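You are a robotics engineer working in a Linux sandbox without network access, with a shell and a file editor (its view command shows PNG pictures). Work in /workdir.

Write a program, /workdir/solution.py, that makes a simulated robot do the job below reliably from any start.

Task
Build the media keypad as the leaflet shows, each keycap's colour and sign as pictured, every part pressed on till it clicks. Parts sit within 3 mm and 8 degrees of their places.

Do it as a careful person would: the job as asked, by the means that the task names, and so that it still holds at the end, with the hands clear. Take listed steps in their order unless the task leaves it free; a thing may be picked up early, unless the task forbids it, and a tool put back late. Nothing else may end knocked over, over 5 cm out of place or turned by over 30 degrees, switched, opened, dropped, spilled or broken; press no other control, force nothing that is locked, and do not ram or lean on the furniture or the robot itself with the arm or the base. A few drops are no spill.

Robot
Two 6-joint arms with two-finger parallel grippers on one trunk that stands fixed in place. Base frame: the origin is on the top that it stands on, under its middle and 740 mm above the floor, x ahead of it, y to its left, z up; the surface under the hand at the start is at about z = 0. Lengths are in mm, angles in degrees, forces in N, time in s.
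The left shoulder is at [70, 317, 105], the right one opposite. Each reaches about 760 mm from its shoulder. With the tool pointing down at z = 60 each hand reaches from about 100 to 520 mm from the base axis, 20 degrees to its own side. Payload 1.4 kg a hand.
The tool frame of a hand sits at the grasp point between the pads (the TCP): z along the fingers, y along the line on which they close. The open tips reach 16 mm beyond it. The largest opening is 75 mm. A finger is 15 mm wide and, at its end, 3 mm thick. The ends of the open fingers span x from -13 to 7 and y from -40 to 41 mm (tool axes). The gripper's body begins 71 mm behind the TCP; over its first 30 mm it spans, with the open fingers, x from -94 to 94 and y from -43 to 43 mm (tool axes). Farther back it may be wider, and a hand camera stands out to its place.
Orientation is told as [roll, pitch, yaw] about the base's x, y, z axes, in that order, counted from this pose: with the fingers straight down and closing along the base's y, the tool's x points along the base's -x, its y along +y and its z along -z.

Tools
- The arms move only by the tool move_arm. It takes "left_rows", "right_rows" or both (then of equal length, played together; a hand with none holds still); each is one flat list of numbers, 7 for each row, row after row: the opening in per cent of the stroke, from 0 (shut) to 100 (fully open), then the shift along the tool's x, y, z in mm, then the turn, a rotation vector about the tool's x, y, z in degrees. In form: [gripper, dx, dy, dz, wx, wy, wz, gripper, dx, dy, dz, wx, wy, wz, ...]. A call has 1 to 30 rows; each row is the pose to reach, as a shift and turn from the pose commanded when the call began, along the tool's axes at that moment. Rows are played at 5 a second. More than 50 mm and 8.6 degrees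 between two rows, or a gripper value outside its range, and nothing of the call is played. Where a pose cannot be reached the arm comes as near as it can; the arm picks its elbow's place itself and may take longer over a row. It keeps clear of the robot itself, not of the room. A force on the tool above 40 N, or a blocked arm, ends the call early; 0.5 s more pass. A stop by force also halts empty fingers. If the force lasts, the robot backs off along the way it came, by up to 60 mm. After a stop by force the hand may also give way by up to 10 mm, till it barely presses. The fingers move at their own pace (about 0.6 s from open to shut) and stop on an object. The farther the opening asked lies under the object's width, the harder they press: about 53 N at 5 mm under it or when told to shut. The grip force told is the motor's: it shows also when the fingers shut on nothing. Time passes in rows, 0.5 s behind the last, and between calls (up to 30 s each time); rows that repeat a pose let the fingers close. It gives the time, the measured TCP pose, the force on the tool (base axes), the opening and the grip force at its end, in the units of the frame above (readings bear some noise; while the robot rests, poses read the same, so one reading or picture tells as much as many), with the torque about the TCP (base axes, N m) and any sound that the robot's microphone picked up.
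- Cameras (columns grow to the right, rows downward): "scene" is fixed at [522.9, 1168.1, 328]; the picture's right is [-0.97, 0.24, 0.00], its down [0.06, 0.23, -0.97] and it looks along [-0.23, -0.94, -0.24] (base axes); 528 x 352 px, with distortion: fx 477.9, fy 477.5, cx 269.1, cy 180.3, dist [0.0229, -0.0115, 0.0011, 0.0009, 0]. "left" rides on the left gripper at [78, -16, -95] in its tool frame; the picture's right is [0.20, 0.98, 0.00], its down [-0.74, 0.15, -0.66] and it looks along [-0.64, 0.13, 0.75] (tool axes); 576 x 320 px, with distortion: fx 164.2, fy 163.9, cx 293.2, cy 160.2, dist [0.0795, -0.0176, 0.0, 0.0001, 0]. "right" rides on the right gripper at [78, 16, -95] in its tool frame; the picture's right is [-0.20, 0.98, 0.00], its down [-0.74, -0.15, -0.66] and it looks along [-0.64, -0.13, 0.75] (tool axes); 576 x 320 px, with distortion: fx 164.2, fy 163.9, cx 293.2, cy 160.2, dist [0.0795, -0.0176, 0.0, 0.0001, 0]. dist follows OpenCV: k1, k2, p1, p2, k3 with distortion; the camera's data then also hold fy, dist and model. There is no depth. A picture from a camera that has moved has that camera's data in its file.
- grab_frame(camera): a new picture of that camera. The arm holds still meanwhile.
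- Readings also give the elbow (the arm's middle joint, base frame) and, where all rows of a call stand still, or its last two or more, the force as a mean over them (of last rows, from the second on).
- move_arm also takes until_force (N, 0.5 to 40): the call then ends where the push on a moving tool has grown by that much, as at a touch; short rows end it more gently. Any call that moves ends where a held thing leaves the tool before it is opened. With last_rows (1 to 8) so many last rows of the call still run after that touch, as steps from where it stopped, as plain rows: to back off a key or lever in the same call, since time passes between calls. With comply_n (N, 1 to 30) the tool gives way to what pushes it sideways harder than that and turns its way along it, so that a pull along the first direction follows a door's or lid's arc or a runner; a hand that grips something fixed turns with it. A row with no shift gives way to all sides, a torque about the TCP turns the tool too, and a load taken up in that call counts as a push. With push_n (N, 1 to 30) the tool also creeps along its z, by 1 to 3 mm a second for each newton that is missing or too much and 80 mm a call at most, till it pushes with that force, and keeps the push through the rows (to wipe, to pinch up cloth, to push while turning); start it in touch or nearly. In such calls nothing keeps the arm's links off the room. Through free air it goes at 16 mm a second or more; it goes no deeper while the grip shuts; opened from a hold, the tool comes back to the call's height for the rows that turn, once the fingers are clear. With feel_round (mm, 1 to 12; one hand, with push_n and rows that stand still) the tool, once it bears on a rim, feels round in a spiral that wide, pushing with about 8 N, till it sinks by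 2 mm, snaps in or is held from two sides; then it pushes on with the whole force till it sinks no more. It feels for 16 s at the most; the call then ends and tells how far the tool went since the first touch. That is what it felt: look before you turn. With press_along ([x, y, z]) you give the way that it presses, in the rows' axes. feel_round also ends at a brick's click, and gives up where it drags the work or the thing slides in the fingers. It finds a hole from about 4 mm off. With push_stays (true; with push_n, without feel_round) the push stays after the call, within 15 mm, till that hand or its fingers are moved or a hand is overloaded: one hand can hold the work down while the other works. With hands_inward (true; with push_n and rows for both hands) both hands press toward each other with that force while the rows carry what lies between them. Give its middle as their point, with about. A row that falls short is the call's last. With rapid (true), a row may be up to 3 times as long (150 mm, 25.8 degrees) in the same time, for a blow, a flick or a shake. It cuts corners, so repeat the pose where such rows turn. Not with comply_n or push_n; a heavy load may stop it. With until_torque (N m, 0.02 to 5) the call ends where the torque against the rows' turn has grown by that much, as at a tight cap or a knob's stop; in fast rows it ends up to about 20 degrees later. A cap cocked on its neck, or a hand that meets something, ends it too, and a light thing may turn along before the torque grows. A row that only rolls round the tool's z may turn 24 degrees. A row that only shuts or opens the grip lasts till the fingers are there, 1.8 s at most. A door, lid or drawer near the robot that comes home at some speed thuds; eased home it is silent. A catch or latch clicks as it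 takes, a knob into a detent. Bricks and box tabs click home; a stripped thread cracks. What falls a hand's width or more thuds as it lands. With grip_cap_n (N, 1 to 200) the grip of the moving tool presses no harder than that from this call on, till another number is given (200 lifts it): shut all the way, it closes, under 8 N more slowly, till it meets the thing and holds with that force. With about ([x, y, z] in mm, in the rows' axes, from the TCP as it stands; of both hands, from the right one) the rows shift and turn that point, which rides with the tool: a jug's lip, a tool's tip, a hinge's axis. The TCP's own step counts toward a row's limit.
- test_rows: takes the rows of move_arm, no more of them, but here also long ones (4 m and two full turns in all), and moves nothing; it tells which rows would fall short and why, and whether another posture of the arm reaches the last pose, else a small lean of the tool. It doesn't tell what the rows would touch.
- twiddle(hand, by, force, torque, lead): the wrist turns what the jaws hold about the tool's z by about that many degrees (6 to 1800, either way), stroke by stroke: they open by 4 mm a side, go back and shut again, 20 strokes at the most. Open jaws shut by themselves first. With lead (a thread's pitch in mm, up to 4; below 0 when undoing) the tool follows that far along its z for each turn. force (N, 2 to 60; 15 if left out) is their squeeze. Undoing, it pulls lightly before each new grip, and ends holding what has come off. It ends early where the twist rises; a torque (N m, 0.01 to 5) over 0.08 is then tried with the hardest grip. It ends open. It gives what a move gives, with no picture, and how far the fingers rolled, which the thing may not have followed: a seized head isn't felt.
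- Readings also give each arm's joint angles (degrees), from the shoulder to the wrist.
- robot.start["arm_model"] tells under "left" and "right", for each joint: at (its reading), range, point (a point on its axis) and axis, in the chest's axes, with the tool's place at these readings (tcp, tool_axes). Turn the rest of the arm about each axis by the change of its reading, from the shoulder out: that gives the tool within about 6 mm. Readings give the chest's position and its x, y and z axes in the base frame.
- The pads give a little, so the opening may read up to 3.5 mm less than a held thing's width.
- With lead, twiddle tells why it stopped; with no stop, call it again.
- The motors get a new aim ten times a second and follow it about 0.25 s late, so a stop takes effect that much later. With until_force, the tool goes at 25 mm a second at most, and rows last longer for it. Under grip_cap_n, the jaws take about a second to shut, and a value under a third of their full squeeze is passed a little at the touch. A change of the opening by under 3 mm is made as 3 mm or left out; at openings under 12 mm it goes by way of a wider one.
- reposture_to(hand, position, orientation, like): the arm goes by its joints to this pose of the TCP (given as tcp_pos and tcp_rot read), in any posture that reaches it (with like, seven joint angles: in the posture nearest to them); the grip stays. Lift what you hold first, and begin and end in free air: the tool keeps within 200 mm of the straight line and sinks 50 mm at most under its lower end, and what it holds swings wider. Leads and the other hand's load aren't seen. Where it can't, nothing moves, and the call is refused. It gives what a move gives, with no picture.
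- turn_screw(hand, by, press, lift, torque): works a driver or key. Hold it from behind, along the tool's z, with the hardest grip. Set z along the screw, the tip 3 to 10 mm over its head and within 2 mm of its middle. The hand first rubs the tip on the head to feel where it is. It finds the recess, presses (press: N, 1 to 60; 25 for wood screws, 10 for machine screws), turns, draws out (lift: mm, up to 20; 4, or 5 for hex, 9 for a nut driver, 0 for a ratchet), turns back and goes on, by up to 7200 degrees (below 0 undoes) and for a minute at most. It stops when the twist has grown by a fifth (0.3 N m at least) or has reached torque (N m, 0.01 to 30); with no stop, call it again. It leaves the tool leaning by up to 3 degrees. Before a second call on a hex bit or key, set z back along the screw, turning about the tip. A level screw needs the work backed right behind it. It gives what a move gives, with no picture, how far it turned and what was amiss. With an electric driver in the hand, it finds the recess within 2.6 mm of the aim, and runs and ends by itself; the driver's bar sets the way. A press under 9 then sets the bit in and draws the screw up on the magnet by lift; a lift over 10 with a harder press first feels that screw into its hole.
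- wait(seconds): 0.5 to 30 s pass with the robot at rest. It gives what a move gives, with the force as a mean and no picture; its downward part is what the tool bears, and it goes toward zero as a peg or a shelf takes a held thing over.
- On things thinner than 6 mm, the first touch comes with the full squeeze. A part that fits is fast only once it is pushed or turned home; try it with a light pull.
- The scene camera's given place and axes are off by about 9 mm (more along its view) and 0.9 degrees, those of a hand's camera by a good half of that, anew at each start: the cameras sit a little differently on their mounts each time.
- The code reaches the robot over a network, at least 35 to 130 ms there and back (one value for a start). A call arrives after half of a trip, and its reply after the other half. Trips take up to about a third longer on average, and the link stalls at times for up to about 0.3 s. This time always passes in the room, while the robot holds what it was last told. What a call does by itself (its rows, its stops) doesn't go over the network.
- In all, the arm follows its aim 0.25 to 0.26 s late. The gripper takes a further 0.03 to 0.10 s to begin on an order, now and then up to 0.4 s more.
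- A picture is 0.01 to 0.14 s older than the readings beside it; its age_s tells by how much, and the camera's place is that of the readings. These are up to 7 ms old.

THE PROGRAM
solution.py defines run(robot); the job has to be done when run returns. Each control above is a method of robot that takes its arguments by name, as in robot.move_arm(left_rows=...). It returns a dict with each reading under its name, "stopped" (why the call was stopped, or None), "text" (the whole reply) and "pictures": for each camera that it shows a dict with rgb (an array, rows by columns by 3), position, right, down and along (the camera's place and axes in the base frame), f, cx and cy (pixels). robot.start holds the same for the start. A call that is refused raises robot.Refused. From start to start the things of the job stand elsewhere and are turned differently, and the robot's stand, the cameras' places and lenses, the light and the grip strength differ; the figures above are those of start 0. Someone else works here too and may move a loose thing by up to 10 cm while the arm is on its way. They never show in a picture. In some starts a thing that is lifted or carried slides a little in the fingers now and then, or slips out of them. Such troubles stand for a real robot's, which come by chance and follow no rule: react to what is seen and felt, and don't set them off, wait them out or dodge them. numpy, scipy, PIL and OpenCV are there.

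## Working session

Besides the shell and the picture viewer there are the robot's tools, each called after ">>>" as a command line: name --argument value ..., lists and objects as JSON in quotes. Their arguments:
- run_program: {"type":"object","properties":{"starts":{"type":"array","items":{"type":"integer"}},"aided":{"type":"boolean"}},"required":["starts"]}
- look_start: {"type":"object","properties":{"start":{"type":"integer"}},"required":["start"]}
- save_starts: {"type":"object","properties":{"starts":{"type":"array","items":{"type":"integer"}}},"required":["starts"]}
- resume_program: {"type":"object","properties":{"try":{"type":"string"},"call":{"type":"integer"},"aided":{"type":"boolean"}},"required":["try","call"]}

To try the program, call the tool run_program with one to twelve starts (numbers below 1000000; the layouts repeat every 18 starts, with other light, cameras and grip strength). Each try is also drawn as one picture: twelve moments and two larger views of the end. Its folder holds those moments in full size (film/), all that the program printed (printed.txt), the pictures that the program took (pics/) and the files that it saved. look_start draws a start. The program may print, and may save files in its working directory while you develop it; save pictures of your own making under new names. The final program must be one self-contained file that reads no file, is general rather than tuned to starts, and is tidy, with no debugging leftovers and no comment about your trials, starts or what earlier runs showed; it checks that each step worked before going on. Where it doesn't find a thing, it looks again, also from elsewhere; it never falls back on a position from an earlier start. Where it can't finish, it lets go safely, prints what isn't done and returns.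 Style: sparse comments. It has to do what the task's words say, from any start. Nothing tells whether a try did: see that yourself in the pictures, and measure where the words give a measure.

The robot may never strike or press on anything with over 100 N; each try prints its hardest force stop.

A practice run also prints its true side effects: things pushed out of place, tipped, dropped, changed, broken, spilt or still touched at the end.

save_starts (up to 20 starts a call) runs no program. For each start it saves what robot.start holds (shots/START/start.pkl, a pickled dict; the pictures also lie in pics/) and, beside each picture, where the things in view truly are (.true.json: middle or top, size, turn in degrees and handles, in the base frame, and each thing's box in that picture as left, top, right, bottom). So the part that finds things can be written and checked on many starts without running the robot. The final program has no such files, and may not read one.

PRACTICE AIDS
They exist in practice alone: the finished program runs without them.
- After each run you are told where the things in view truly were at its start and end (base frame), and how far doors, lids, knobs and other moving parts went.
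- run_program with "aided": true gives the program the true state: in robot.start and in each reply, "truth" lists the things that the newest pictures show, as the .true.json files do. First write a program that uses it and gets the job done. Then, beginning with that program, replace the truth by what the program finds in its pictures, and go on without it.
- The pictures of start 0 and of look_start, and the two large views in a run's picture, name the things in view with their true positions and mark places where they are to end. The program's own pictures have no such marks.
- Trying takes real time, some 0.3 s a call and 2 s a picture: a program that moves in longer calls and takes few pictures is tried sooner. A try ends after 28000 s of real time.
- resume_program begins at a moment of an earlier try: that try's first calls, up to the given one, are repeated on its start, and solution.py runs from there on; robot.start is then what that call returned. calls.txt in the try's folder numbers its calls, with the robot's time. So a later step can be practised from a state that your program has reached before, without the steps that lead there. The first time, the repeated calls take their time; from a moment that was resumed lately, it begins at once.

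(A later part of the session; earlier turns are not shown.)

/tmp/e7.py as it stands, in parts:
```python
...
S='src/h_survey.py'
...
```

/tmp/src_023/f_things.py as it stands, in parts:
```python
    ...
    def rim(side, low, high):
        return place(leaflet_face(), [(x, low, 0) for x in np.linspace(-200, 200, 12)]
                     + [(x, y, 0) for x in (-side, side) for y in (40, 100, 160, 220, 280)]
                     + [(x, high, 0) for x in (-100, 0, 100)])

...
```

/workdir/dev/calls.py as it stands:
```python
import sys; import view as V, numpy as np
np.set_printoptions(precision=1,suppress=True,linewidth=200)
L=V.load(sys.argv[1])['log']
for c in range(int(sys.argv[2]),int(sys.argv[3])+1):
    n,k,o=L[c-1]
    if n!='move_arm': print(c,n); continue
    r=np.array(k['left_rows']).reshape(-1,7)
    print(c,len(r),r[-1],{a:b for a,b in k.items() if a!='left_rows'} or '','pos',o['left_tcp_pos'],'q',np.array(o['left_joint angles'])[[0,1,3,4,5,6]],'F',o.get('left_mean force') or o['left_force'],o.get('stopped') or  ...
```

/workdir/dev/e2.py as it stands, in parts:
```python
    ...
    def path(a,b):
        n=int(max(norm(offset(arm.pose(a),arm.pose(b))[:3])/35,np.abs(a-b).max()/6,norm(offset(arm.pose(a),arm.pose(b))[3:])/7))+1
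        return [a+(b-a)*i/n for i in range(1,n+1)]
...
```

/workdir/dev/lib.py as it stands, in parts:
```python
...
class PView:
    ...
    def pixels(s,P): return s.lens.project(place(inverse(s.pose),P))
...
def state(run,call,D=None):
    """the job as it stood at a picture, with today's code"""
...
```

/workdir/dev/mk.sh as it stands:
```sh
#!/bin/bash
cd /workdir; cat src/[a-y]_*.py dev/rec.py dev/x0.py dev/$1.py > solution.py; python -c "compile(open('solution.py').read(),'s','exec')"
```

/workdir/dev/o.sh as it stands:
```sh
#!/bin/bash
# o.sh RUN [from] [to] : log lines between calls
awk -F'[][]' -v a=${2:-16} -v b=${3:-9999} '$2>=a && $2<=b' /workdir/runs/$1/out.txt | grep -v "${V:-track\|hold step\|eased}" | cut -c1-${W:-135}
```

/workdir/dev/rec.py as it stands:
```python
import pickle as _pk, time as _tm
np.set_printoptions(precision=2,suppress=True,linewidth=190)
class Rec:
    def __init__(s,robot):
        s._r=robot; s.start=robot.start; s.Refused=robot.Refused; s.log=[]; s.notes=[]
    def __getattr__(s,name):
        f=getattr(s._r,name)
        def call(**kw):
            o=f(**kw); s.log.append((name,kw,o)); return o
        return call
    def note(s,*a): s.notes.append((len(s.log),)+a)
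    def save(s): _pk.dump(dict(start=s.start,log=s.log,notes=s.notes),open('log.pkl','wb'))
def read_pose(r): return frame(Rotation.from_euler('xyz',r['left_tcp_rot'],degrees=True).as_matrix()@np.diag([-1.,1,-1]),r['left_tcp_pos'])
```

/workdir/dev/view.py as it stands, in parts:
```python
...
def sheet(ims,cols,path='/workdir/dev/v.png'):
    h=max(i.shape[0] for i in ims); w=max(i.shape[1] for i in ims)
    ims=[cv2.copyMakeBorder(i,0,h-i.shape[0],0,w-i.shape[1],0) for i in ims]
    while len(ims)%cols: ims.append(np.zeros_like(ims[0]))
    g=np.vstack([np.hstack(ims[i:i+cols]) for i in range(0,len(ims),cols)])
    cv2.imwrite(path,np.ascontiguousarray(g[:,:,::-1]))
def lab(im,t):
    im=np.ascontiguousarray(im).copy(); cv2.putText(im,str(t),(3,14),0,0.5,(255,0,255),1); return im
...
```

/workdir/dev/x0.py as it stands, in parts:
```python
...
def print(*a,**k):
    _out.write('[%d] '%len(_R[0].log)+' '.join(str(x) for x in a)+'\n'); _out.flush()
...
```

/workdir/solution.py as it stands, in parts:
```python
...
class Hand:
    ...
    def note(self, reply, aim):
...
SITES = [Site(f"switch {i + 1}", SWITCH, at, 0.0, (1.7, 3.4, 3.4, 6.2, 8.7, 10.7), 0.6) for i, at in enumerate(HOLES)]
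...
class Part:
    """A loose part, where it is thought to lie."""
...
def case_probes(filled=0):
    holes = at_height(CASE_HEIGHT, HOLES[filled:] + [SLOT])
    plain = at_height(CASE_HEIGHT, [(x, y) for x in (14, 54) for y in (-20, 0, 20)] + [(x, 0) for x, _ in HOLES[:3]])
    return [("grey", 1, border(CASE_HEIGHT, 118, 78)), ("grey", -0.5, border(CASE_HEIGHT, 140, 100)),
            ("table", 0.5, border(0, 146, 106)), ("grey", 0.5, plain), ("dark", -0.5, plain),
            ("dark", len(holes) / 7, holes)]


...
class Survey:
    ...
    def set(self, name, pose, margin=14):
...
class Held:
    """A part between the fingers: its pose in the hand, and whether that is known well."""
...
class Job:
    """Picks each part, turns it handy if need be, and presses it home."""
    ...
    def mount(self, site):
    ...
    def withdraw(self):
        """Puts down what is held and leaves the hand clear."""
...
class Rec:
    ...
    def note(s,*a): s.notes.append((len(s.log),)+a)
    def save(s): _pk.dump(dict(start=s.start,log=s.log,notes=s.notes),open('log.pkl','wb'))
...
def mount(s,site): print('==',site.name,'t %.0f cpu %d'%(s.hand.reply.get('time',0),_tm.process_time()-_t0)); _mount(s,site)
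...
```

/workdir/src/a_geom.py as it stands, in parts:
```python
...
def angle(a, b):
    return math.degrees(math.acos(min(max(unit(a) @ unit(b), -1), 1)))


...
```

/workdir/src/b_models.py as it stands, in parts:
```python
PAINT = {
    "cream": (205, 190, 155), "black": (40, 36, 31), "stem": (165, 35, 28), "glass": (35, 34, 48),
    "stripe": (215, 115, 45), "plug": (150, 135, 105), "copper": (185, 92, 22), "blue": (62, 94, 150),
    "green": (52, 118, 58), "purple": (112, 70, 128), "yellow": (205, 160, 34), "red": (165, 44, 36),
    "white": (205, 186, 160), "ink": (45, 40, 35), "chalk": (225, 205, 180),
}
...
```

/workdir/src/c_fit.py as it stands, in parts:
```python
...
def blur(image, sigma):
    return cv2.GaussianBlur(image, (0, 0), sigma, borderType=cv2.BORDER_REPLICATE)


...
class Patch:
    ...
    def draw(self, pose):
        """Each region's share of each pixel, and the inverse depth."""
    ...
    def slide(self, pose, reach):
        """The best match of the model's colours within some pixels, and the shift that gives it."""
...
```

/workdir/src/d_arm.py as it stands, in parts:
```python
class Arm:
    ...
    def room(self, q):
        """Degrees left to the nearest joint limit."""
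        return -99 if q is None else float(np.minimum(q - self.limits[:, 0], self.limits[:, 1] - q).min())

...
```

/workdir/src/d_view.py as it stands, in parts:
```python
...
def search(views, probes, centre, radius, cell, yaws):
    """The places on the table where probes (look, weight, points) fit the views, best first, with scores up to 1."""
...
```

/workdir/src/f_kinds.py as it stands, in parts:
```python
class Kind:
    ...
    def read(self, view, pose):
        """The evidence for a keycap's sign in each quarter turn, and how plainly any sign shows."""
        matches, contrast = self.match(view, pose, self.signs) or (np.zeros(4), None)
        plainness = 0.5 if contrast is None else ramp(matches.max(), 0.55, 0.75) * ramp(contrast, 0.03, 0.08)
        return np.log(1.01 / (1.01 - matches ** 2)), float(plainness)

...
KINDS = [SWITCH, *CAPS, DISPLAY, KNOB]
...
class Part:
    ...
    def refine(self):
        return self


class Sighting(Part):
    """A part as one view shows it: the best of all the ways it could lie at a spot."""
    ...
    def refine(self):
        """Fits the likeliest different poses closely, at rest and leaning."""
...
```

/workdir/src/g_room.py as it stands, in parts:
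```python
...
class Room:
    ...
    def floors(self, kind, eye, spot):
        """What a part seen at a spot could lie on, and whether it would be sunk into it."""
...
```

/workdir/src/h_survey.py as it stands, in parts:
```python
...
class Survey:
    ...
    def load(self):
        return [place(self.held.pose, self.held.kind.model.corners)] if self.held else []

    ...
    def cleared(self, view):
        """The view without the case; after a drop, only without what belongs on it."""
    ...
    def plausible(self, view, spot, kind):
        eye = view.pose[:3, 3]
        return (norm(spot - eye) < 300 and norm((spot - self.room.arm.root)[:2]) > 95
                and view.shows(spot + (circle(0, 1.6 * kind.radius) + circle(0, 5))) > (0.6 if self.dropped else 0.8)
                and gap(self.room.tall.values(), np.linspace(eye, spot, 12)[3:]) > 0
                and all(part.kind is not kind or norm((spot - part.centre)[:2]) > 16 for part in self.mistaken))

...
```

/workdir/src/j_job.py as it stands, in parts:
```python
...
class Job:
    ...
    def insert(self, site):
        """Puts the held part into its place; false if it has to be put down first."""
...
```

```bash
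cd /workdir && sed -n 20,135p src/d_view.py
```

```text
            balance = TABLE / np.median(soft[green], 0) if green.any() else np.ones(3, np.float32)
        elif green.mean() > 0.12:
            balance = 0.8 * balance + 0.2 * TABLE / np.median(soft[green], 0)
        self.balance = balance
        self.rgb *= balance
        # In glaring light, orange loses the red that the camera cannot record.
        burnt = ramp(picture["rgb"][..., 0] / 255, 0.94, 0.99) * ramp(-abs(tones(self.rgb)[1] - 0.36), -0.14, -0.09)
        self.rgb[..., 0] += burnt * np.maximum(1.8 * self.rgb[..., 1] - self.rgb[..., 0], 0)
        self.valid = np.ones(self.lens.shape, np.float32)
        warm, yellowish, bright = tones(blur(self.rgb, 0.6))
        table = ramp(-warm, 0.005, 0.045) * ramp(yellowish, 0.03, 0.08) * ramp(warm, -0.17, -0.12)
        orange = ramp(warm, 0.18, 0.26) * ramp(yellowish, 0.1, 0.2)
        grey = ramp(-abs(warm - 0.02), -0.1, -0.06) * ramp(-abs(yellowish - 0.06), -0.14, -0.08) * (1 - table)
        high = cv2.morphologyEx(bright, cv2.MORPH_CLOSE, np.ones((25, 25), np.uint8))
        usual = cv2.medianBlur(np.clip(bright, 0, 255).astype(np.uint8), 61)
        white = grey * ramp(bright / usual, 1.1, 1.3)
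        self.looks = {"table": table * ramp(bright, 30, 45), "orange": orange * ramp(bright, 30, 45), "white": white,
                      "grey": grey * ramp(bright, 55, 85), "tray": (grey - white) * ramp(bright, 40, 60),
                      "paper": grey * ramp(bright, 130, 230), "dark": ramp(1 - bright / high, 0.15, 0.55),
                      "black": ramp(-bright, -110, -80) * (1 - orange) * (1 - table)}
        for name in ("blue", "green", "purple", "yellow", "red"):
            own = tones(np.array(PAINT[name], np.float32))
            self.looks[name] = ramp(-np.hypot(warm - own[0], yellowish - own[1]), -0.26, -0.14) * ramp(bright, 30, 45)
        self.looks["copper"] = ramp(warm, 0.1, 0.15) * ramp(yellowish, 0.18, 0.26)
        self.looks["other"] = np.maximum(1 - table - orange, 0)

    def pixels(self, points):
        return self.lens.project(place(inverse(self.pose), points))

    def beneath(self, pixel, height):
        """The point at that height which a pixel shows."""
        ray = self.pose[:3, :3] @ cv2.getRectSubPix(self.lens.rays, (1, 1), tuple(map(float, pixel)))[0, 0]
        return self.pose[:3, 3] + ray * (height - self.pose[2, 3]) / min(ray[2], -0.05)

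    def shows(self, points):
        """The share of the points that are in the picture and not behind the fingers."""
        return float(self.sample(self.valid, np.array(points)[None]).mean())

    def sample(self, image, points):
        """The image's values at a grid of points; zero outside the picture."""
        uv = self.pixels(points).astype(np.float32)
        return cv2.remap(image, uv[..., 0], uv[..., 1], cv2.INTER_LINEAR)

    def outline(self, pieces, pose):
        """Marks the pixels that the pieces cover."""
        mask = np.zeros(self.lens.shape, np.uint8)
        for piece in pieces:
            a, b = piece.points[piece.edges.T]
            uv = self.pixels(place(pose, np.vstack([a, (a + b) / 2])))
            cv2.fillConvexPoly(mask, cv2.convexHull(np.clip(uv * 16, -3e4, 3e4).astype(np.int32)), 1, shift=4)
        return mask

    def hide(self, pieces, pose, margin=0):
        self.valid = self.valid * (1 - cv2.dilate(self.outline(pieces, pose), np.ones((2 * margin + 1,) * 2, np.uint8)))

    def discount_cloth(self):
        """Takes a yellow thing that is too large for a keycap for bare ground."""
        rays = self.lens.rays @ self.pose[:3, :3].T
        width = self.pose[2, 3] / np.maximum(-rays[..., 2], 0.1) / self.lens.f
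        yellow = (self.looks["other"] > 0.5) & (tones(blur(self.rgb, 0.6))[1] > 0.27)
        yellow = cv2.morphologyEx(np.uint8(yellow), cv2.MORPH_OPEN, np.ones((3, 3), np.uint8))
        labels = cv2.connectedComponents(yellow)[1]
        cloth = np.float32(np.bincount(labels.ravel(), (yellow * width ** 2).ravel())[labels] > 1800)
        self.looks = dict(self.looks, table=np.maximum(self.looks["table"], cloth),
                          **{look: self.looks[look] * (1 - cloth) for look in ("other", "yellow", "copper")})

    def discount_metal(self, area, holes):
        """Takes what has the usual hue of a metal area, and the dark of its holes, for bare ground."""
        warm, yellowish, bright = tones(blur(self.rgb, 0.6))
        metal = area * self.valid * self.looks["grey"] > 0.8
        if metal.sum() > 200:
            apart = np.hypot(warm - np.median(warm[metal]), yellowish - np.median(yellowish[metal]))
            bare = np.maximum(area * ramp(-apart, -0.04, -0.02) * ramp(bright, 45, 65),
                              holes * ramp(-bright, -110, -80) * ramp(-warm, -0.1, -0.04))
            self.looks = dict(self.looks, tray=np.where(area, bare, self.looks["tray"]),
                              **{look: self.looks[look] * (1 - bare) for look in ("other", "grey", "black")})


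def border(z, w, d, count=6):
    corners = np.array(oblong(z, w, d))
    return np.vstack([np.linspace(a, b, count, endpoint=False) for a, b in zip(corners, np.roll(corners, 1, 0))])


def search(views, probes, centre, radius, cell, yaws):
    """The places on the table where probes (look, weight, points) fit the views, best first, with scores up to 1."""
    pad = int(max(np.linalg.norm(np.array(points)[:, :2], axis=1).max() for _, _, points in probes) / cell) + 2
    half = int(radius / cell)
    steps = np.arange(-half - pad, half + pad + 1) * cell
    x, y = np.meshgrid(centre[0] + steps, centre[1] + steps, indexing="ij")
    maps, seen, taps = {}, {}, []
    for look, weight, points in probes:
        for point in points:
            z = round(point[2])
            if (look, z) not in maps:
                grid = np.dstack([x, y, np.full_like(x, z)])
                if z not in seen:
                    seen[z] = sum(v.sample(v.valid, grid) for v in views)
                total = sum(v.sample((2 * v.looks[look] - 1) * v.valid, grid) for v in views)
                maps[look, z] = blur(total / np.maximum(seen[z], 1), 0.5), np.minimum(seen[z], 1)
            taps.append((*maps[look, z], weight / len(points), point))
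    size, spots = 2 * half + 1, np.array([tap[3] for tap in taps])
    scores, whole = np.zeros((len(yaws), size, size), np.float32), sum(abs(weight) for _, weight, _ in probes)
    for score, yaw in zip(scores, yaws):
        shown = np.zeros_like(score)
        cells = np.round(place(spin(0, 0, yaw), spots) / cell).astype(int) + pad
        for (image, mask, weight, _), (i, j, _) in zip(taps, cells):
            score += weight * image[i:i + size, j:j + size]
            shown += abs(weight) * mask[i:i + size, j:j + size]
        score /= 0.25 * whole + 0.75 * np.maximum(shown, 0.3 * whole)
    near = int(14 / cell)
    while True:
        k, i, j = np.unravel_index(scores.argmax(), scores.shape)
        yield float(scores[k, i, j]), shift(x[i + pad, 0], y[0, j + pad], 0) @ spin(0, 0, yaws[k])
        scores[:, max(i - near, 0):i + near + 1, max(j - near, 0):j + near + 1] = -1
```

```bash
cd /workdir && cat > dev/t93.py <<'E'
from lib import *
run='044_start291'; D=V.load(run); ims=[]
K=[k for k in KINDS if k.name.startswith('white')][0]
for c in (630,633,635,639,644,717,720):
    J,v=state(run,c,D); S=J.survey; S.dropped=True
    near=np.array([151,117,12.]); view=S.cleared(v); eye=v.pose[:3,3]
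    out=[]
    for sc,pose in itertools.islice(search([view],K.probes,near,30,2.5,[0]),2):
        spot=pose[:3,3]+9*Z; pl=S.plausible(view,spot,K)
        fl=S.room.floors(K,eye,spot); p=Sighting(K,view,spot,fl,True); m0=p.merit
        pt=p.patches[p.floor]; cov=1-pt.draw(p.pose)[1]; rim=(blur(cov,3.0)>0.03)&(blur(cov,1.0)<0.03)&pt.valid
        own=pt.slide(p.pose,0)[0]/((cov*(0.3+0.7*pt.valid)).sum()+5); rm=(1-pt.bare)[rim].sum()/(rim.sum()+1)
        p.refine()
        print(c,'hit %.2f'%sc,spot.round(),'plaus',pl,fl,'merit %.2f (own %.2f rim %.2f) refined %.2f'%(m0,own,rm,p.merit),'tilt %d'%angle(p.pose[:3,2],Z),'plain',K.read(view,p.pose)[1])
        if not out:
            out=[1]; u=view.pixels(spot).astype(int); sl=np.s_[max(u[1]-25,0):u[1]+25,u[0]-25:u[0]+25]
            g=lambda a:np.dstack([a[sl]*255]*3)
            row=np.vstack([view.rgb[sl],g(view.looks['white']),g(view.looks['tray']),g(view.looks['table'])]).clip(0,255).astype(np.uint8)
            ims.append(V.lab(cv2.resize(row,None,fx=4,fy=4,interpolation=0),c))
V.sheet(ims,7); print(PAINT['white'],PAINT)
E
python dev/t93.py; sed -n 48,69p src/c_fit.py
```

```text
630 hit 0.40 [146. 130.   9.] plaus False [(4.0, False)] merit -0.06 (own 0.00 rim 0.06) refined -0.01 tilt 0 plain 0.5
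630 hit 0.31 [158. 144.   9.] plaus False [(4.0, False)] merit -0.08 (own 0.00 rim 0.08) refined -0.03 tilt 0 plain 0.5
633 hit 0.61 [124. 134.   9.] plaus True [(4.0, False)] merit -0.32 (own -0.28 rim 0.04) refined -0.15 tilt 107 plain 0.5
633 hit 0.61 [156. 144.   9.] plaus False [(4.0, False)] merit -0.00 (own -0.00 rim 0.00) refined -0.01 tilt 0 plain 0.5
635 hit 0.73 [171. 110.   9.] plaus True [(0, False), (4.0, False)] merit 0.50 (own 0.57 rim 0.07) refined 0.00 tilt 40 plain 0.0
635 hit 0.70 [134. 112.   9.] plaus True [(4.0, False)] merit -0.01 (own -0.01 rim 0.00) refined -0.04 tilt 107 plain 0.5
639 hit 0.72 [151. 144.   9.] plaus True [(4.0, False)] merit -0.01 (own -0.01 rim 0.00) refined 0.00 tilt 0 plain 0.5
639 hit 0.69 [166. 147.   9.] plaus True [(4.0, False)] merit -0.15 (own -0.15 rim 0.00) refined -0.00 tilt 0 plain 0.0
644 hit 0.87 [154. 122.   9.] plaus True [(4.0, False)] merit 0.42 (own 0.58 rim 0.15) refined 0.09 tilt 107 plain 0.5
644 hit 0.73 [158.  87.   9.] plaus False [(0, False)] merit -0.43 (own 0.04 rim 0.47) refined 0.02 tilt 82 plain 0.5
717 hit 0.73 [166. 144.   9.] plaus True [(4.0, False)] merit -0.16 (own -0.16 rim 0.00) refined -0.06 tilt 0 plain 0.5
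717 hit 0.72 [154. 114.   9.] plaus True [(4.0, False)] merit 0.32 (own 0.44 rim 0.12) refined 0.04 tilt 108 plain 0.5
720 hit 0.89 [158. 112.   9.] plaus True [(0, False), (4.0, False)] merit 0.37 (own 0.44 rim 0.06) refined 0.09 tilt 107 plain 0.5
720 hit 0.07 [134. 100.   9.] plaus True [(4.0, False)] merit -0.27 (own -0.22 rim 0.05) refined -0.00 tilt 0 plain 0.0
(205, 186, 160) {'cream': (205, 190, 155), 'black': (40, 36, 31), 'stem': (165, 35, 28), 'glass': (35, 34, 48), 'stripe': (215, 115, 45), 'plug': (150, 135, 105), 'copper': (185, 92, 22), 'blue': (62, 94, 150), 'green': (52, 118, 58), 'purple': (112, 70, 128), 'yellow': (205, 160, 34), 'red': (165, 44, 36), 'white': (205, 186, 160), 'ink': (45, 40, 35), 'chalk': (225, 205, 180)}

class Patch:
    """The part of a picture in which a model is compared with what is seen."""

    def __init__(self, view, model, around, scale, ground):
        self.view, self.model, self.scale = view, model, scale
        uv, margin = view.pixels(around), 5 + 4 * scale
        size = np.array(view.lens.shape[::-1])
        self.origin = np.clip(np.floor(uv.min(0)) - margin, 0, size - 8 * scale).astype(int)
        end = np.clip(np.ceil(uv.max(0)) + margin, self.origin + 8 * scale, size).astype(int)
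        self.size = (end - self.origin) // scale
        self.rgb, self.rays = self.cut(view.rgb), self.cut(view.lens.rays)
        self.valid = self.cut(view.valid) > 0.99
        self.bare, self.suited = np.minimum(sum(self.cut(view.looks[look]) for look in ground), 1), {}
        self.ground = self.valid & (self.bare > 0.8)
        if self.ground.mean() < 0.15:
            self.ground = self.valid
        self.sigma = math.hypot(PSF / scale, 0.5) if scale > 1 else PSF
        if scale > 1:
            self.rgb = blur(self.rgb, 0.5)

    def cut(self, image):
```

View /workdir/dev/v.png

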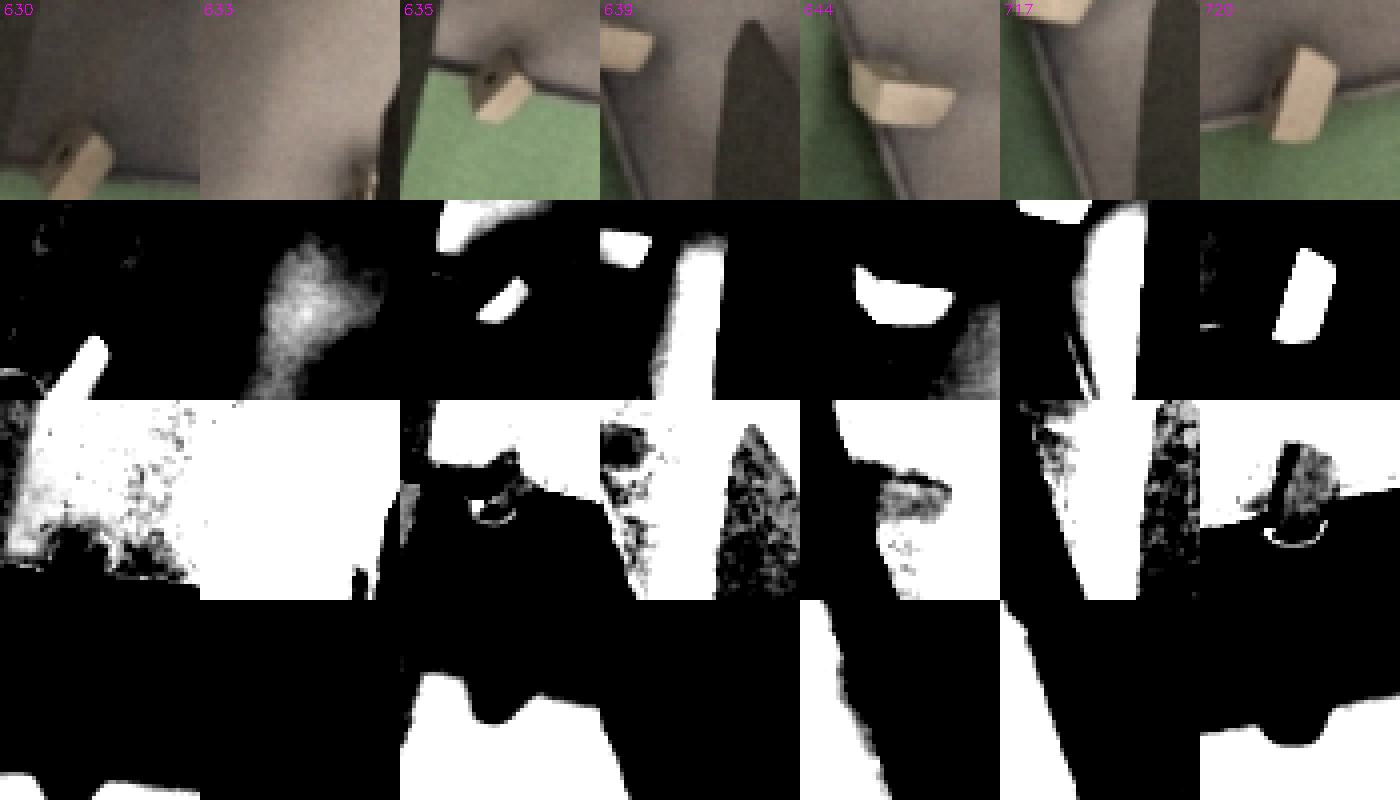

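```bash
cd /workdir && for b in 030 031 032 036 037 038 042 044; do n=$(ls -d runs/${b}_*/out.txt 2>/dev/null | wc -l); echo $b runs $n slips $(grep -c "slipped out" runs/${b}_*/out.txt | cut -d: -f2 | tr '\n' ' '); done; sed -n 1,20p src/d_view.py; cat dev/f6.py; ls -d runs/03[345]*
```

```text
030 runs 8 slips 0 0 0 0 0 2 0 0
031 runs 9 slips 0 0 0 0 0 0 0 0 0
032 runs 6 slips 0 0 0 0 0 0
036 runs 8 slips 0 1 0 0 0 0 0 0
037 runs 8 slips 0 0 0 0 0 0 0 0
038 runs 12 slips 1 0 0 0 0 0 0 0 1 0 0 0
042 runs 8 slips 0 1 0 0 0 0 0 0
044 runs 8 slips 1 0 1 0 1 0 0 0
TABLE = np.array([130, 152, 114], np.float32)


def tones(rgb):
    r, g, b = np.moveaxis(rgb, -1, 0) + 6
    return (r - g) / (r + g), (g - b) / (g + b), (r + g + b) / 3


class View:
    """A picture with its colours balanced on the table's green, and what each pixel looks like."""

    def __init__(self, picture, lens=None, balance=None):
        self.lens = lens or Lens(picture)
        self.pose = frame(squared(np.c_[picture["right"], picture["down"], picture["along"]]), picture["position"])
        self.rgb = picture["rgb"].astype(np.float32)
        soft = blur(self.rgb, 1.0)
        r, g, b = soft.transpose(2, 0, 1)
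        green = (g > r * 0.99) & (g > b * 1.12) & (g < r * 1.5) & (g > 45)
        if balance is None:
            balance = TABLE / np.median(soft[green], 0) if green.any() else np.ones(3, np.float32)
SITES[:]=[SITES[i] for i in (0,1,6,7,12,13)]
_rng=np.random.default_rng(); _done=set()
def drop(job,site,tag):
    if site.name in _done or site.name=='switch 1': return
    _done.add(site.name); h=job.hand; print('DROP',site.name,tag); h.grip(h.width+22); h.stay(2); h.grip(0)
_offer=Job.offer; _see=Job.see_case
_mode={s.name:int(_rng.choice([0,1,1,2,2])) for s in SITES}
def offer(s,site,pose,again):
    if _mode[site.name]==0: drop(s,site,'over its place')
    return _offer(s,site,pose,again)
Job.offer=offer
_to2=Job.touch_off
def to2(s,site,pose):
    if _mode[site.name]==1: drop(s,site,'high over the case')
    return _to2(s,site,pose)
Job.touch_off=to2
_ins=Job.insert
def ins(s,site):
    if _mode[site.name]==2: drop(s,site,'after the lift')
    return _ins(s,site)
Job.insert=ins
def work(job): job.work()
runs/033_start158
runs/033_start183
runs/033_start184
runs/034_start185
runs/034_start186
runs/034_start187
runs/034_start188
runs/035_start189
runs/035_start190
runs/035_start191
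runs/035_start192
```

```bash
cd /workdir && cat dev/mkx.py; W=150 dev/o.sh 044_start293 405 432 | cut -c1-150; python dev/calls.py 044_start293 413 421 | cut -c1-250; W=150 dev/o.sh 044_start269 240 262 | cut -c1-150; python dev/calls.py 044_start269 250 255 | cut -c1-250; python - <<'E'
import sys; sys.path.insert(0,'dev')
import view as V
for r,cs in (('044_start293',range(413,421)),('044_start291',range(618,624)),('044_start269',range(246,256))):
    D=V.load(r); print(r,[(c,D['log'][c-1][2].get('left_width'),D['log'][c-1][2].get('left_grip_force'),D['log'][c-1][2].get('heard')) for c in cs if D['log'][c-1][0]=='move_arm'])
E
```

```text
import sys,view as V
run,a,b,cap=sys.argv[1],int(sys.argv[2]),int(sys.argv[3]),float(sys.argv[4])
D=V.load(run); calls=[kw for n,kw,o in D['log'][a:b] if n=='move_arm']
open('/workdir/solution.py','w').write('''CALLS=%r
def run(robot):
    for kw in CALLS:
        if %r<200: kw['grip_cap_n']=%r
        r=robot.move_arm(**kw); print(r['time'],r['stopped'],r.get('heard'),r['left_tcp_pos'],r['left_width'],r['left_grip_force'])
        if r['stopped']: break
    r=robot.wait(seconds=3); print(r['time'],r.get('heard'))
    for c in ('scene','left'):
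        r=robot.grab_frame(camera=c); print([(t['centre'],t['tilt']) for t in r.get('truth',[]) if 'key switch' in t['name']])
'''%(calls,cap,cap))
[405]   examine [216.8 196.0 9.0] y-128 t0 m0.68 fl(4.0, False) lean0 moved 2.4 
[406]   grasp c0.6 p-7 sk0 o27 cov27 drop 0.5 r188
[409]   feel -0.3 F5
[411]   grip err [0.1 -0.1 -0.1] dz 0.1
[419]    !! stopped in row 1 (left hand): the held thing left the tool; the commanded pose is now the measured one None F [-0.9 -0.4 -0.2] w 0.0
[420] green keycap: it slipped out; trying again
[424]   examine [252.8 332.8 21.6] y128 t0 m0.52 fl(16.8, False) lean0 moved 16.6 
[428]   examine [252.9 332.2 21.7] y126 t0 m0.51 fl(16.8, False) lean0 moved 0.6 
[429]   grasp c0.7 p-7 sk0 o27 cov26 drop 0.5 r194
[432]   feel -1.1 F5
413 grab_frame
414 4 [  0.    2.8   2.8 -50.3  -0.9  -0.1  -0.1] {'grip_cap_n': 25} pos [221.2, 183.3, 68.2] q [ 51.6 -15.5 131.6  63.2  93.6 -80.8] F [1.5, -0.6, -1.7]  
415 24 [   0.    73.6  -58.5   -0.1   -0.1   -3.  -152.4] {'grip_cap_n': 25} pos [230.2, 275.0, 75.7] q [  2.7 -17.6 130.   62.3  89.9  22.2] F [1.4, -0.2, -0.1]  
416 17 [   0.   -55.2   43.9    3.6    3.4    4.4 -100.6] {'grip_cap_n': 25} pos [265.3, 336.2, 73.3] q [-28.3 -18.5 133.5  61.7  82.5  91.7] F [0.4, 0.2, 0.2]  
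417 grab_frame
418 3 [ 0.  -4.9  3.1 27.6 -0.7 -1.6 -1.8] {'grip_cap_n': 25} pos [264.1, 335.8, 48.2] q [-27.6 -17.2 138.4  56.1  83.3  94.8] F [-0.5, 0.2, 1.5]  
419 1 [ 0.  -0.9 -6.2 -0.7  1.2 -0.2  0.8] {'grip_cap_n': 25} pos [263.8, 335.5, 47.9] q [-27.6 -17.2 138.5  56.   83.3  94.7] F [-0.9, -0.4, -0.2] stopped in row 1 (left hand): the held thing left the tool; the commanded pose is now the measured one
420 7 [ 0.  -1.2  6.4 12.9 -4.6 -0.1 -0.7] {'grip_cap_n': 25} pos [264.1, 335.3, 45.3] q [-27.9 -14.7 137.3  57.   82.9  94.6] F [-3.25, 1.75, 12.6]  
421 2 [  0.    4.7   0.1 -36.    1.    0.1   0.1] {'grip_cap_n': 25} pos [258.4, 331.4, 67.0] q [-27.6 -15.9 133.   64.5  82.9  94.9] F [0.2, 0.0, -0.8]  
[242]   examine [348.0 465.4 8.2] y30 t0 m0.64 fl(0, False) lean0 moved 12.2 
[246]   examine [347.6 465.9 8.1] y30 t0 m0.66 fl(0, False) lean0 moved 0.7 
[246]   grasp c0.3 p0 sk0 o25 cov28 drop 5.6 r333
[250]   feel 0.3 F7
[251]   grip err [0.8 0.0 0.6] dz -0.6
[254]    !! stopped in row 4 (left hand): the held thing left the tool; the commanded pose is now the measured one None F [0.5 0.4 -1.1] w 0.0
[254] switch 4: it slipped out; trying again
[257]   examine [350.5 464.9 8.1] y35 t0 m0.65 fl(0, False) lean0 moved 4.8 
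[257]   grasp c0.9 p0 sk0 o25 cov28 drop 5.6 r335
[260]   feel 0.8 F6
[262]   grip err [-0.9 0.0 -0.5] dz 0.5
250 9 [32.8  1.6 -0.  27.1  0.   0.3  0. ] {'grip_cap_n': 25} pos [347.4, 466.6, 15.8] q [-30.   27.   96.3  57.   90.   -1. ] F [0.93, 0.39, 6.7]  
251 4 [ 32.8  -4.6   0.1 -24.5  -0.   -1.5  -0. ] {'grip_cap_n': 25} pos [346.1, 465.9, 21.5] q [-30.   26.9  95.3  58.8  90.   -0.9] F [0.03, 0.33, -0.89]  
252 5 [0.  2.4 0.1 4.7 0.1 0.8 0.2] {'grip_cap_n': 25} pos [347.0, 466.6, 22.4] q [-30.1  26.9  95.   58.8  89.8  -0.9] F [0.16, 0.32, 0.05]  
253 grab_frame
254 4 [  0.    1.4  -0.1 -53.1  -0.   -0.2   0. ] {'grip_cap_n': 25} pos [344.2, 465.3, 72.7] q [-30.1  24.1  87.3  69.7  89.8  -0.9] F [0.5, 0.4, -1.1] stopped in row 4 (left hand): the held thing left the tool; the commanded pose is now the measure
255 2 [74.7  1.3  0.7 11.  -0.  -0.2  0.9] {'grip_cap_n': 25} pos [342.7, 464.9, 61.7] q [-30.1  24.2  89.8  67.2  89.8  -1.6] F [1.2, 0.1, 0.7]  
044_start293 [(414, 17.4, 21.3, None), (415, 17.4, 21.3, None), (416, 17.1, 26.8, None), (418, 12.3, 0.0, None), (419, 0.0, 39.3, None), (420, 0.0, 38.6, None)]
044_start291 [(618, 28.1, 0.1, None), (619, 17.4, 21.9, None), (621, 17.4, 21.4, None), (622, 0.0, 40.2, None), (623, 74.9, 0.0, None)]
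044_start269 [(247, 31.7, 0.0, None), (248, 24.8, 0.1, None), (249, 24.8, 0.0, None), (250, 24.8, 0.1, None), (251, 24.8, 0.0, None), (252, 14.9, 21.3, None), (254, 0.0, 0.1, None), (255, 56.1, 0.0, None)]
```

```bash
cd /workdir && cat > dev/mkr.py <<'E'
"""solution.py for resumed tries: RUN:CALL:N goes on with today's code for N sites; RUN:CALL:rB replays up to call B with the full grip"""
import sys,pickle,zlib,base64,subprocess,view as V
jobs={}
for spec in sys.argv[1:]:
    run,call,n=spec.split(':'); call=int(call); D=V.load(run)
    t=[o['time'] for nm,k,o in D['log'][:call] if 'time' in o][-1]
    if n[0]=='r': jobs[spec]=dict(t=t,calls=[kw for nm,kw,o in D['log'][call:int(n[1:])] if nm=='move_arm'])
    else:
        st=[x[2] for x in D['notes'] if x[1]=='state' and x[0]==call][0]
        start=dict(D['start']); start['pictures']={k:v for k,v in start['pictures'].items() if k!='right'}
        jobs[spec]=dict(t=t,st=st,start=start,n=int(n))
open('/workdir/dev/f7.py','w').write('import base64,zlib\nJOBS=_pk.loads(zlib.decompress(base64.b64decode(%r)))\n'%base64.b64encode(zlib.compress(pickle.dumps(jobs))).decode()+'''
def run(robot):
    import builtins
    r=robot.wait(seconds=0.5) if 'time' not in robot.start else robot.start
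    spec,job=min(JOBS.items(),key=lambda kv:abs(kv[1]['t']-r['time'])); builtins.print(spec,r['time'])
    if 'calls' in job:
        for kw in job['calls']:
            kw['grip_cap_n']=200; r=robot.move_arm(**kw); builtins.print(r['time'],r['stopped'],r.get('heard'),r['left_tcp_pos'],r['left_width'],r['left_grip_force'])
            if r['stopped']: break
        return
    robot=_R[0]=Rec(robot); robot.start=job['start']
    try:
        J=robot.job=Job(robot); S=J.survey; h=S.hand; st=job['st']
        h.gauge.state,h.gauge.spread,h.gauge.marks=st['gauge']; h.mount=st['mount']; h.q,h.side,h.width=st['q'],st['side'],st['width']; h.balance=st['balance']
        S.seated=[s for s in SITES if s.name in st['seated']]; S.probes['case']=case_probes(min(len(S.seated),6))
        for n,p in st['places'].items(): S.set(n,p)
        K={k.name:k for k in KINDS}; S.room.parts=[Part(K[n],p) for n,p in st['parts']]
        if st['held']: S.held=Held(K[st['held'][0]],st['held'][1]); h.opening=0
        h.note(robot.wait(seconds=0.5),h.q); S.green[44:90,70:110]=1
        for site in SITES[len(S.seated):][:job['n']]: J.mount(site)
        J.withdraw()
    except BaseException:
        import traceback; print(traceback.format_exc()[-900:])
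    robot.save()
''')
subprocess.run(['/workdir/dev/mk.sh','f7'])
E
cd dev && python mkr.py 042_start269:366:1 044_start293:411:r419 044_start291:618:r623 && ls -la ../solution.py
```

```text
-rw-r--r-- 1 agent agent 1125682 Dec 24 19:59 ../solution.py
```

>>> resume_program --try "runs/042_start269" --call 366

```text
start 269: the program ran to its end; ended at 991 s after 93 calls; force stops 0; side effects: none; picture: runs/045_start269/film.png
truly, at the start (base frame, mm): keypad case middle [367.0, 319.0, 14.0], turned -87.0 degrees; key switch middle [621.0, 452.0, 8.0], turned -111.0 degrees; key switch middle [673.0, 498.0, 8.0], turned 43.0 degrees; key switch middle [617.0, 497.0, 8.0], turned -39.0 degrees; key switch middle [544.0, 611.0, 8.0], turned 108.0 degrees; key switch middle [467.0, 531.0, 8.0], turned 169.0 degrees; key switch middle [533.0, 422.0, 9.0], turned 132.0 degrees; blue keycap middle [175.0, 209.0, 9.0], turned -133.0 degrees; green keycap middle [243.0, 211.0, 9.0], turned -133.0 degrees; purple keycap middle [143.0, 174.0, 9.0], turned -133.0 degrees; yellow keycap middle [178.0, 141.0, 9.0], turned -133.0 degrees; red keycap middle [208.0, 244.0, 9.0], turned -133.0 degrees; white keycap middle [211.0, 176.0, 9.0], turned -133.0 degrees; display module middle [449.0, 421.0, 9.0], turned -125.0 degrees; copper knob middle [126.0, 121.0, 12.0], turned -133.0 degrees; keycap tray middle [177.0, 175.0, 5.0], turned -133.0 degrees
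truly, at the end (base frame, mm): keypad case middle [367.0, 319.0, 14.0], turned -87.0 degrees; key switch middle [346.0, 360.0, 19.0], turned 3.0 degrees; key switch middle [348.0, 322.0, 19.0], turned 93.0 degrees; key switch middle [347.0, 341.0, 19.0], turned -177.0 degrees; key switch middle [386.0, 324.0, 19.0], turned -87.0 degrees; key switch middle [384.0, 362.0, 19.0], turned -87.0 degrees; key switch middle [385.0, 343.0, 19.0], turned -177.0 degrees; blue keycap middle [175.0, 209.0, 9.0], turned -133.0 degrees; green keycap middle [243.0, 211.0, 9.0], turned -133.0 degrees; purple keycap middle [143.0, 174.0, 9.0], turned -133.0 degrees; yellow keycap middle [178.0, 141.0, 9.0], turned -133.0 degrees; red keycap middle [208.0, 244.0, 9.0], turned -133.0 degrees; white keycap middle [211.0, 176.0, 9.0], turned -133.0 degrees; display module middle [449.0, 422.0, 9.0], turned -123.0 degrees; copper knob middle [126.0, 121.0, 12.0], turned -133.0 degrees; keycap tray middle [177.0, 175.0, 5.0], turned -133.0 degrees
042_start269:366:1 776.6
```

>>> resume_program --try "runs/044_start293" --call 411

```text
start 293: the program ran to its end; ended at 748 s after 6 calls; force stops 0; side effects: kp green is still touched; picture: runs/046_start293/film.png
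truly, at the start (base frame, mm): keypad case middle [298.0, 308.0, 14.0], turned 125.0 degrees; key switch middle [593.0, 388.0, 8.0], turned -156.0 degrees; key switch middle [541.0, 404.0, 8.0], turned 54.0 degrees; key switch middle [607.0, 448.0, 8.0], turned -172.0 degrees; key switch middle [547.0, 574.0, 14.0], turned -123.0 degrees; key switch middle [432.0, 497.0, 8.0], turned 142.0 degrees; key switch middle [480.0, 537.0, 8.0], turned -132.0 degrees; blue keycap middle [160.0, 191.0, 9.0], turned -130.0 degrees; green keycap middle [228.0, 197.0, 9.0], turned -130.0 degrees; purple keycap middle [129.0, 155.0, 9.0], turned -130.0 degrees; yellow keycap middle [165.0, 124.0, 9.0], turned -130.0 degrees; red keycap middle [191.0, 228.0, 9.0], turned -130.0 degrees; white keycap middle [197.0, 160.0, 9.0], turned -130.0 degrees; display module middle [430.0, 373.0, 6.0], turned 166.0 degrees; copper knob middle [115.0, 101.0, 12.0], turned -130.0 degrees; keypad leaflet middle [490.0, 58.0, 133.0], turned -124.0 degrees
truly, at the end (base frame, mm): keypad case middle [298.0, 308.0, 14.0], turned 124.0 degrees; key switch middle [284.0, 294.0, 19.0], turned 124.0 degrees; key switch middle [337.0, 284.0, 19.0], turned 34.0 degrees; key switch middle [327.0, 300.0, 19.0], turned 125.0 degrees; key switch middle [316.0, 316.0, 19.0], turned -145.0 degrees; key switch middle [306.0, 263.0, 19.0], turned 35.0 degrees; key switch middle [295.0, 279.0, 19.0], turned 35.0 degrees; blue keycap middle [306.0, 263.0, 28.0], turned 121.0 degrees; green keycap middle [268.0, 335.0, 29.0], turned 124.0 degrees; display module middle [430.0, 373.0, 6.0], turned 166.0 degrees; keycap tray middle [163.0, 158.0, 5.0], turned -130.0 degrees; switch holder middle [528.0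, 495.0, 6.0], turned -123.0 degrees; keypad leaflet middle [490.0, 58.0, 133.0], turned -124.0 degrees
044_start293:411:r419 733.8
735.4 None None [221.2, 182.5, 21.5] 17.1 54.6
736.7 None None [221.3, 183.2, 68.0] 17.1 55.4
742.3 None None [228.1, 274.4, 75.1] 17.1 54.9
746.2 None None [266.1, 336.4, 73.8] 16.8 54.8
747.4 None None [264.0, 335.6, 48.2] 16.8 55.5
748.1 None None [267.0, 338.2, 46.6] 16.8 54.7
```

```bash
cd /workdir && cut -c1-150 runs/045_start269/out.txt | head -40; grep -E "^\[41[0-9]\]" runs/044_start293/out.txt | cut -c1-150; cd dev && python mkr.py 044_start269:251:r256 044_start291:618:r623
```

```text
[1] == switch 6 t 778 cpu 1
[4]   examine [715.1 546.0 8.1] y44 t0 m0.57 fl(0, False) lean0 moved 0.4 
[8]   examine [714.5 545.1 8.1] y43 t0 m0.64 fl(0, False) lean0 moved 1.1 
[8]   STROKE False
[10] found holder [529 500 -135]
[10] switch 6: no way to grasp it; trying again
[13]   examine [712.5 544.2 8.0] y40 t0 m0.58 fl(0, False) lean0 moved 2.2 
[16]   examine [714.3 544.8 8.1] y46 t0 m0.60 fl(0, False) lean0 moved 1.9 
[16]   STROKE False
[18] found holder [529 500 -135]
[18] switch 6: no way to grasp it; trying again
[21]   examine [712.8 544.8 8.1] y48 t0 m0.52 fl(0, False) lean0 moved 1.5 
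[24]   examine [714.5 544.5 8.1] y42 t0 m0.63 fl(0, False) lean0 moved 1.7 
[24]   STROKE ('[713.1 555.5 10.8]', '[662.2 493.7 10.8]', 'lean 50')
[31] found holder [529 501 -135]
[31] switch 6: no way to grasp it; trying again
[35]   examine [662.5 481.9 8.0] y33 t0 m0.71 fl(0, False) lean0 moved 1.4 
[35]   grasp c9.5 p45 sk0 o25 cov28 drop 1.3 r623
[39]   feel 1.0 F6
[42]   grip err [1.5 -0.3 -0.6] dz -0.7
[44]    hold step [3.2 0.0 -2.9] [0.1 0.1 0.0] at [8.9 -0.4 10.8] w 14.5 sure True
[45]   put down at [337 460] tilt hand 45 part 0
[49]   feel 1.3 F4
[55]   examine [345.7 470.5 8.1] y-28 t0 m0.73 fl(0, False) lean0 moved 13.6 
[59]   examine [345.4 471.0 8.1] y60 t0 m0.75 fl(0, False) lean0 moved 0.6 
[59]   grasp c0.4 p0 sk0 o25 cov28 drop 5.6 r334
[63]   feel 0.6 F6
[64]   grip err [0.4 0.1 -0.4] dz 0.4
[66]    hold step [-0.5 0.1 0.0] [0.1 0.2 -0.3] at [1.0 0.0 17.5] w 14.5 sure True
[69]    track case [-0.5 -0.3 -0.1 -0.3] c 0.08
[69]    hold step [0.0 -0.1 -0.0] [-0.1 0.2 -0.0] at [1.1 -0.0 17.4] w 14.5 sure True
[72]      settled part [-0.3 9.4 8.2] t0 F1
[73]      sink part [-0.6 9.1 6.2] t1 F4
[74]   touch off True [-0.2 0.0 0.3]
[76]    track case [0.2 0.6 0.0 0.2] c 0.12
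[76]    hold step [-0.5 -0.0 -0.0] [-0.0 -0.4 0.1] at [0.4 0.1 17.7] w 14.5 sure True
[77]      settled part [-0.4 0.6 9.2] t0 F-2
[78]      sink part [-0.6 -0.4 0.6] t1 F3
[79]      sink part [-0.6 -0.4 0.4] t1 F5
[79]   offer 0.7 
[411]   grip err [0.1 -0.1 -0.1] dz 0.1
[413]    hold step [0.7 0.2 0.0] [0.0 0.1 0.0] at [1.2 0.3 18.0] w 17.4 sure True
[417]    track case [-0.1 1.8 -0.6 2.2] c 0.16
[417]    hold step [1.6 -0.3 0.2] [0.0 0.2 -0.2] at [2.8 -0.0 18.2] w 17.1 sure True
[419]    !! stopped in row 1 (left hand): the held thing left the tool; the commanded pose is now the measured one None F [-0.9 -0.4 -0.2] w 0.0
```

>>> resume_program --try "runs/044_start269" --call 251

```text
start 269: the program ran to its end; ended at 500 s after 2 calls; force stops 0; side effects: none; picture: runs/047_start269/film.png
truly, at the start (base frame, mm): keypad case middle [367.0, 319.0, 14.0], turned -87.0 degrees; key switch middle [621.0, 452.0, 8.0], turned -111.0 degrees; key switch middle [673.0, 498.0, 8.0], turned 43.0 degrees; key switch middle [617.0, 497.0, 8.0], turned -39.0 degrees; key switch middle [544.0, 611.0, 8.0], turned 108.0 degrees; key switch middle [467.0, 531.0, 8.0], turned 169.0 degrees; key switch middle [533.0, 422.0, 9.0], turned 132.0 degrees; blue keycap middle [175.0, 209.0, 9.0], turned -133.0 degrees; green keycap middle [243.0, 211.0, 9.0], turned -133.0 degrees; purple keycap middle [143.0, 174.0, 9.0], turned -133.0 degrees; yellow keycap middle [178.0, 141.0, 9.0], turned -133.0 degrees; red keycap middle [208.0, 244.0, 9.0], turned -133.0 degrees; white keycap middle [211.0, 176.0, 9.0], turned -133.0 degrees; display module middle [449.0, 421.0, 9.0], turned -125.0 degrees; copper knob middle [126.0, 121.0, 12.0], turned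 -133.0 degrees; keycap tray middle [177.0, 175.0, 5.0], turned -133.0 degrees
truly, at the end (base frame, mm): keypad case middle [367.0, 319.0, 14.0], turned -87.0 degrees; key switch middle [344.0, 464.0, 9.0], turned -61.0 degrees; key switch middle [673.0, 498.0, 8.0], turned 43.0 degrees; key switch middle [617.0, 497.0, 8.0], turned -39.0 degrees; key switch middle [386.0, 324.0, 19.0], turned -177.0 degrees; key switch middle [384.0, 362.0, 19.0], turned -87.0 degrees; key switch middle [385.0, 343.0, 19.0], turned -87.0 degrees; blue keycap middle [175.0, 209.0, 9.0], turned -133.0 degrees; green keycap middle [243.0, 211.0, 9.0], turned -133.0 degrees; purple keycap middle [143.0, 174.0, 9.0], turned -133.0 degrees; yellow keycap middle [178.0, 141.0, 9.0], turned -133.0 degrees; red keycap middle [208.0, 244.0, 9.0], turned -133.0 degrees; white keycap middle [211.0, 176.0, 9.0], turned -133.0 degrees; display module middle [449.0, 421.0, 9.0], turned -125.0 degrees; copper knob middle [126.0, 121.0, 12.0], turned -133.0 degrees; switch holder middle [530.0, 502.0, 6.0], turned -135.0 degrees
044_start269:251:r256 497.2
498.8 None None [347.2, 466.6, 22.2] 14.5 54.6
500.4 stopped in row 4 (left hand): the held thing left the tool; the commanded pose is now the measured one None [345.0, 464.9, 71.7] 0.0 42.1
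```

>>> resume_program --try "runs/044_start291" --call 618

```text
start 291: the program ran to its end; ended at 1187 s after 4 calls; force stops 0; side effects: none; picture: runs/048_start291/film.png
truly, at the start (base frame, mm): keypad case middle [367.0, 286.0, 14.0], turned 161.0 degrees; key switch middle [589.0, 421.0, 8.0], turned 160.0 degrees; key switch middle [645.0, 431.0, 8.0], turned 26.0 degrees; key switch middle [604.0, 486.0, 8.0], turned 38.0 degrees; key switch middle [411.0, 482.0, 8.0], turned 132.0 degrees; key switch middle [458.0, 525.0, 8.0], turned 112.0 degrees; key switch middle [462.0, 468.0, 14.0], turned -135.0 degrees; blue keycap middle [126.0, 191.0, 9.0], turned -130.0 degrees; green keycap middle [193.0, 198.0, 9.0], turned -130.0 degrees; red keycap middle [156.0, 228.0, 9.0], turned -130.0 degrees; white keycap middle [163.0, 161.0, 9.0], turned -130.0 degrees; display module middle [533.0, 529.0, 14.0], turned 32.0 degrees; switch holder middle [495.0, 467.0, 6.0], turned -135.0 degrees; keycap tray middle [129.0, 157.0, 5.0], turned -130.0 degrees; keypad leaflet middle [488.0, 116.0, 133.0], turned -136.0 degrees
truly, at the end (base frame, mm): keypad case middle [367.0, 286.0, 14.0], turned 161.0 degrees; key switch middle [413.0, 290.0, 19.0], turned 162.0 degrees; key switch middle [377.0, 302.0, 19.0], turned -18.0 degrees; key switch middle [395.0, 296.0, 19.0], turned -19.0 degrees; key switch middle [400.0, 254.0, 19.0], turned 71.0 degrees; key switch middle [364.0, 266.0, 19.0], turned -18.0 degrees; key switch middle [382.0, 260.0, 19.0], turned -109.0 degrees; blue keycap middle [400.0, 254.0, 28.0], turned 161.0 degrees; green keycap middle [382.0, 260.0, 28.0], turned 160.0 degrees; purple keycap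 middle [364.0, 266.0, 28.0], turned 161.0 degrees; yellow keycap middle [413.0, 290.0, 28.0], turned 161.0 degrees; red keycap middle [395.0, 296.0, 28.0], turned 163.0 degrees; white keycap middle [327.0, 287.0, 22.0], turned 162.0 degrees; display module middle [530.0, 527.0, 14.0], turned 32.0 degrees; copper knob middle [81.0, 101.0, 12.0], turned -129.0 degrees; keypad leaflet middle [488.0, 116.0, 133.0], turned -136.0 degrees
044_start291:618:r623 1179.5
1181.1 None None [159.9, 155.8, 27.5] 16.9 55.2
1182.6 None None [159.1, 156.6, 71.5] 16.9 55.0
1185.6 None None [327.7, 285.7, 67.1] 16.9 55.6
1187.1 None None [346.4, 284.1, 67.9] 74.9 0.0
```

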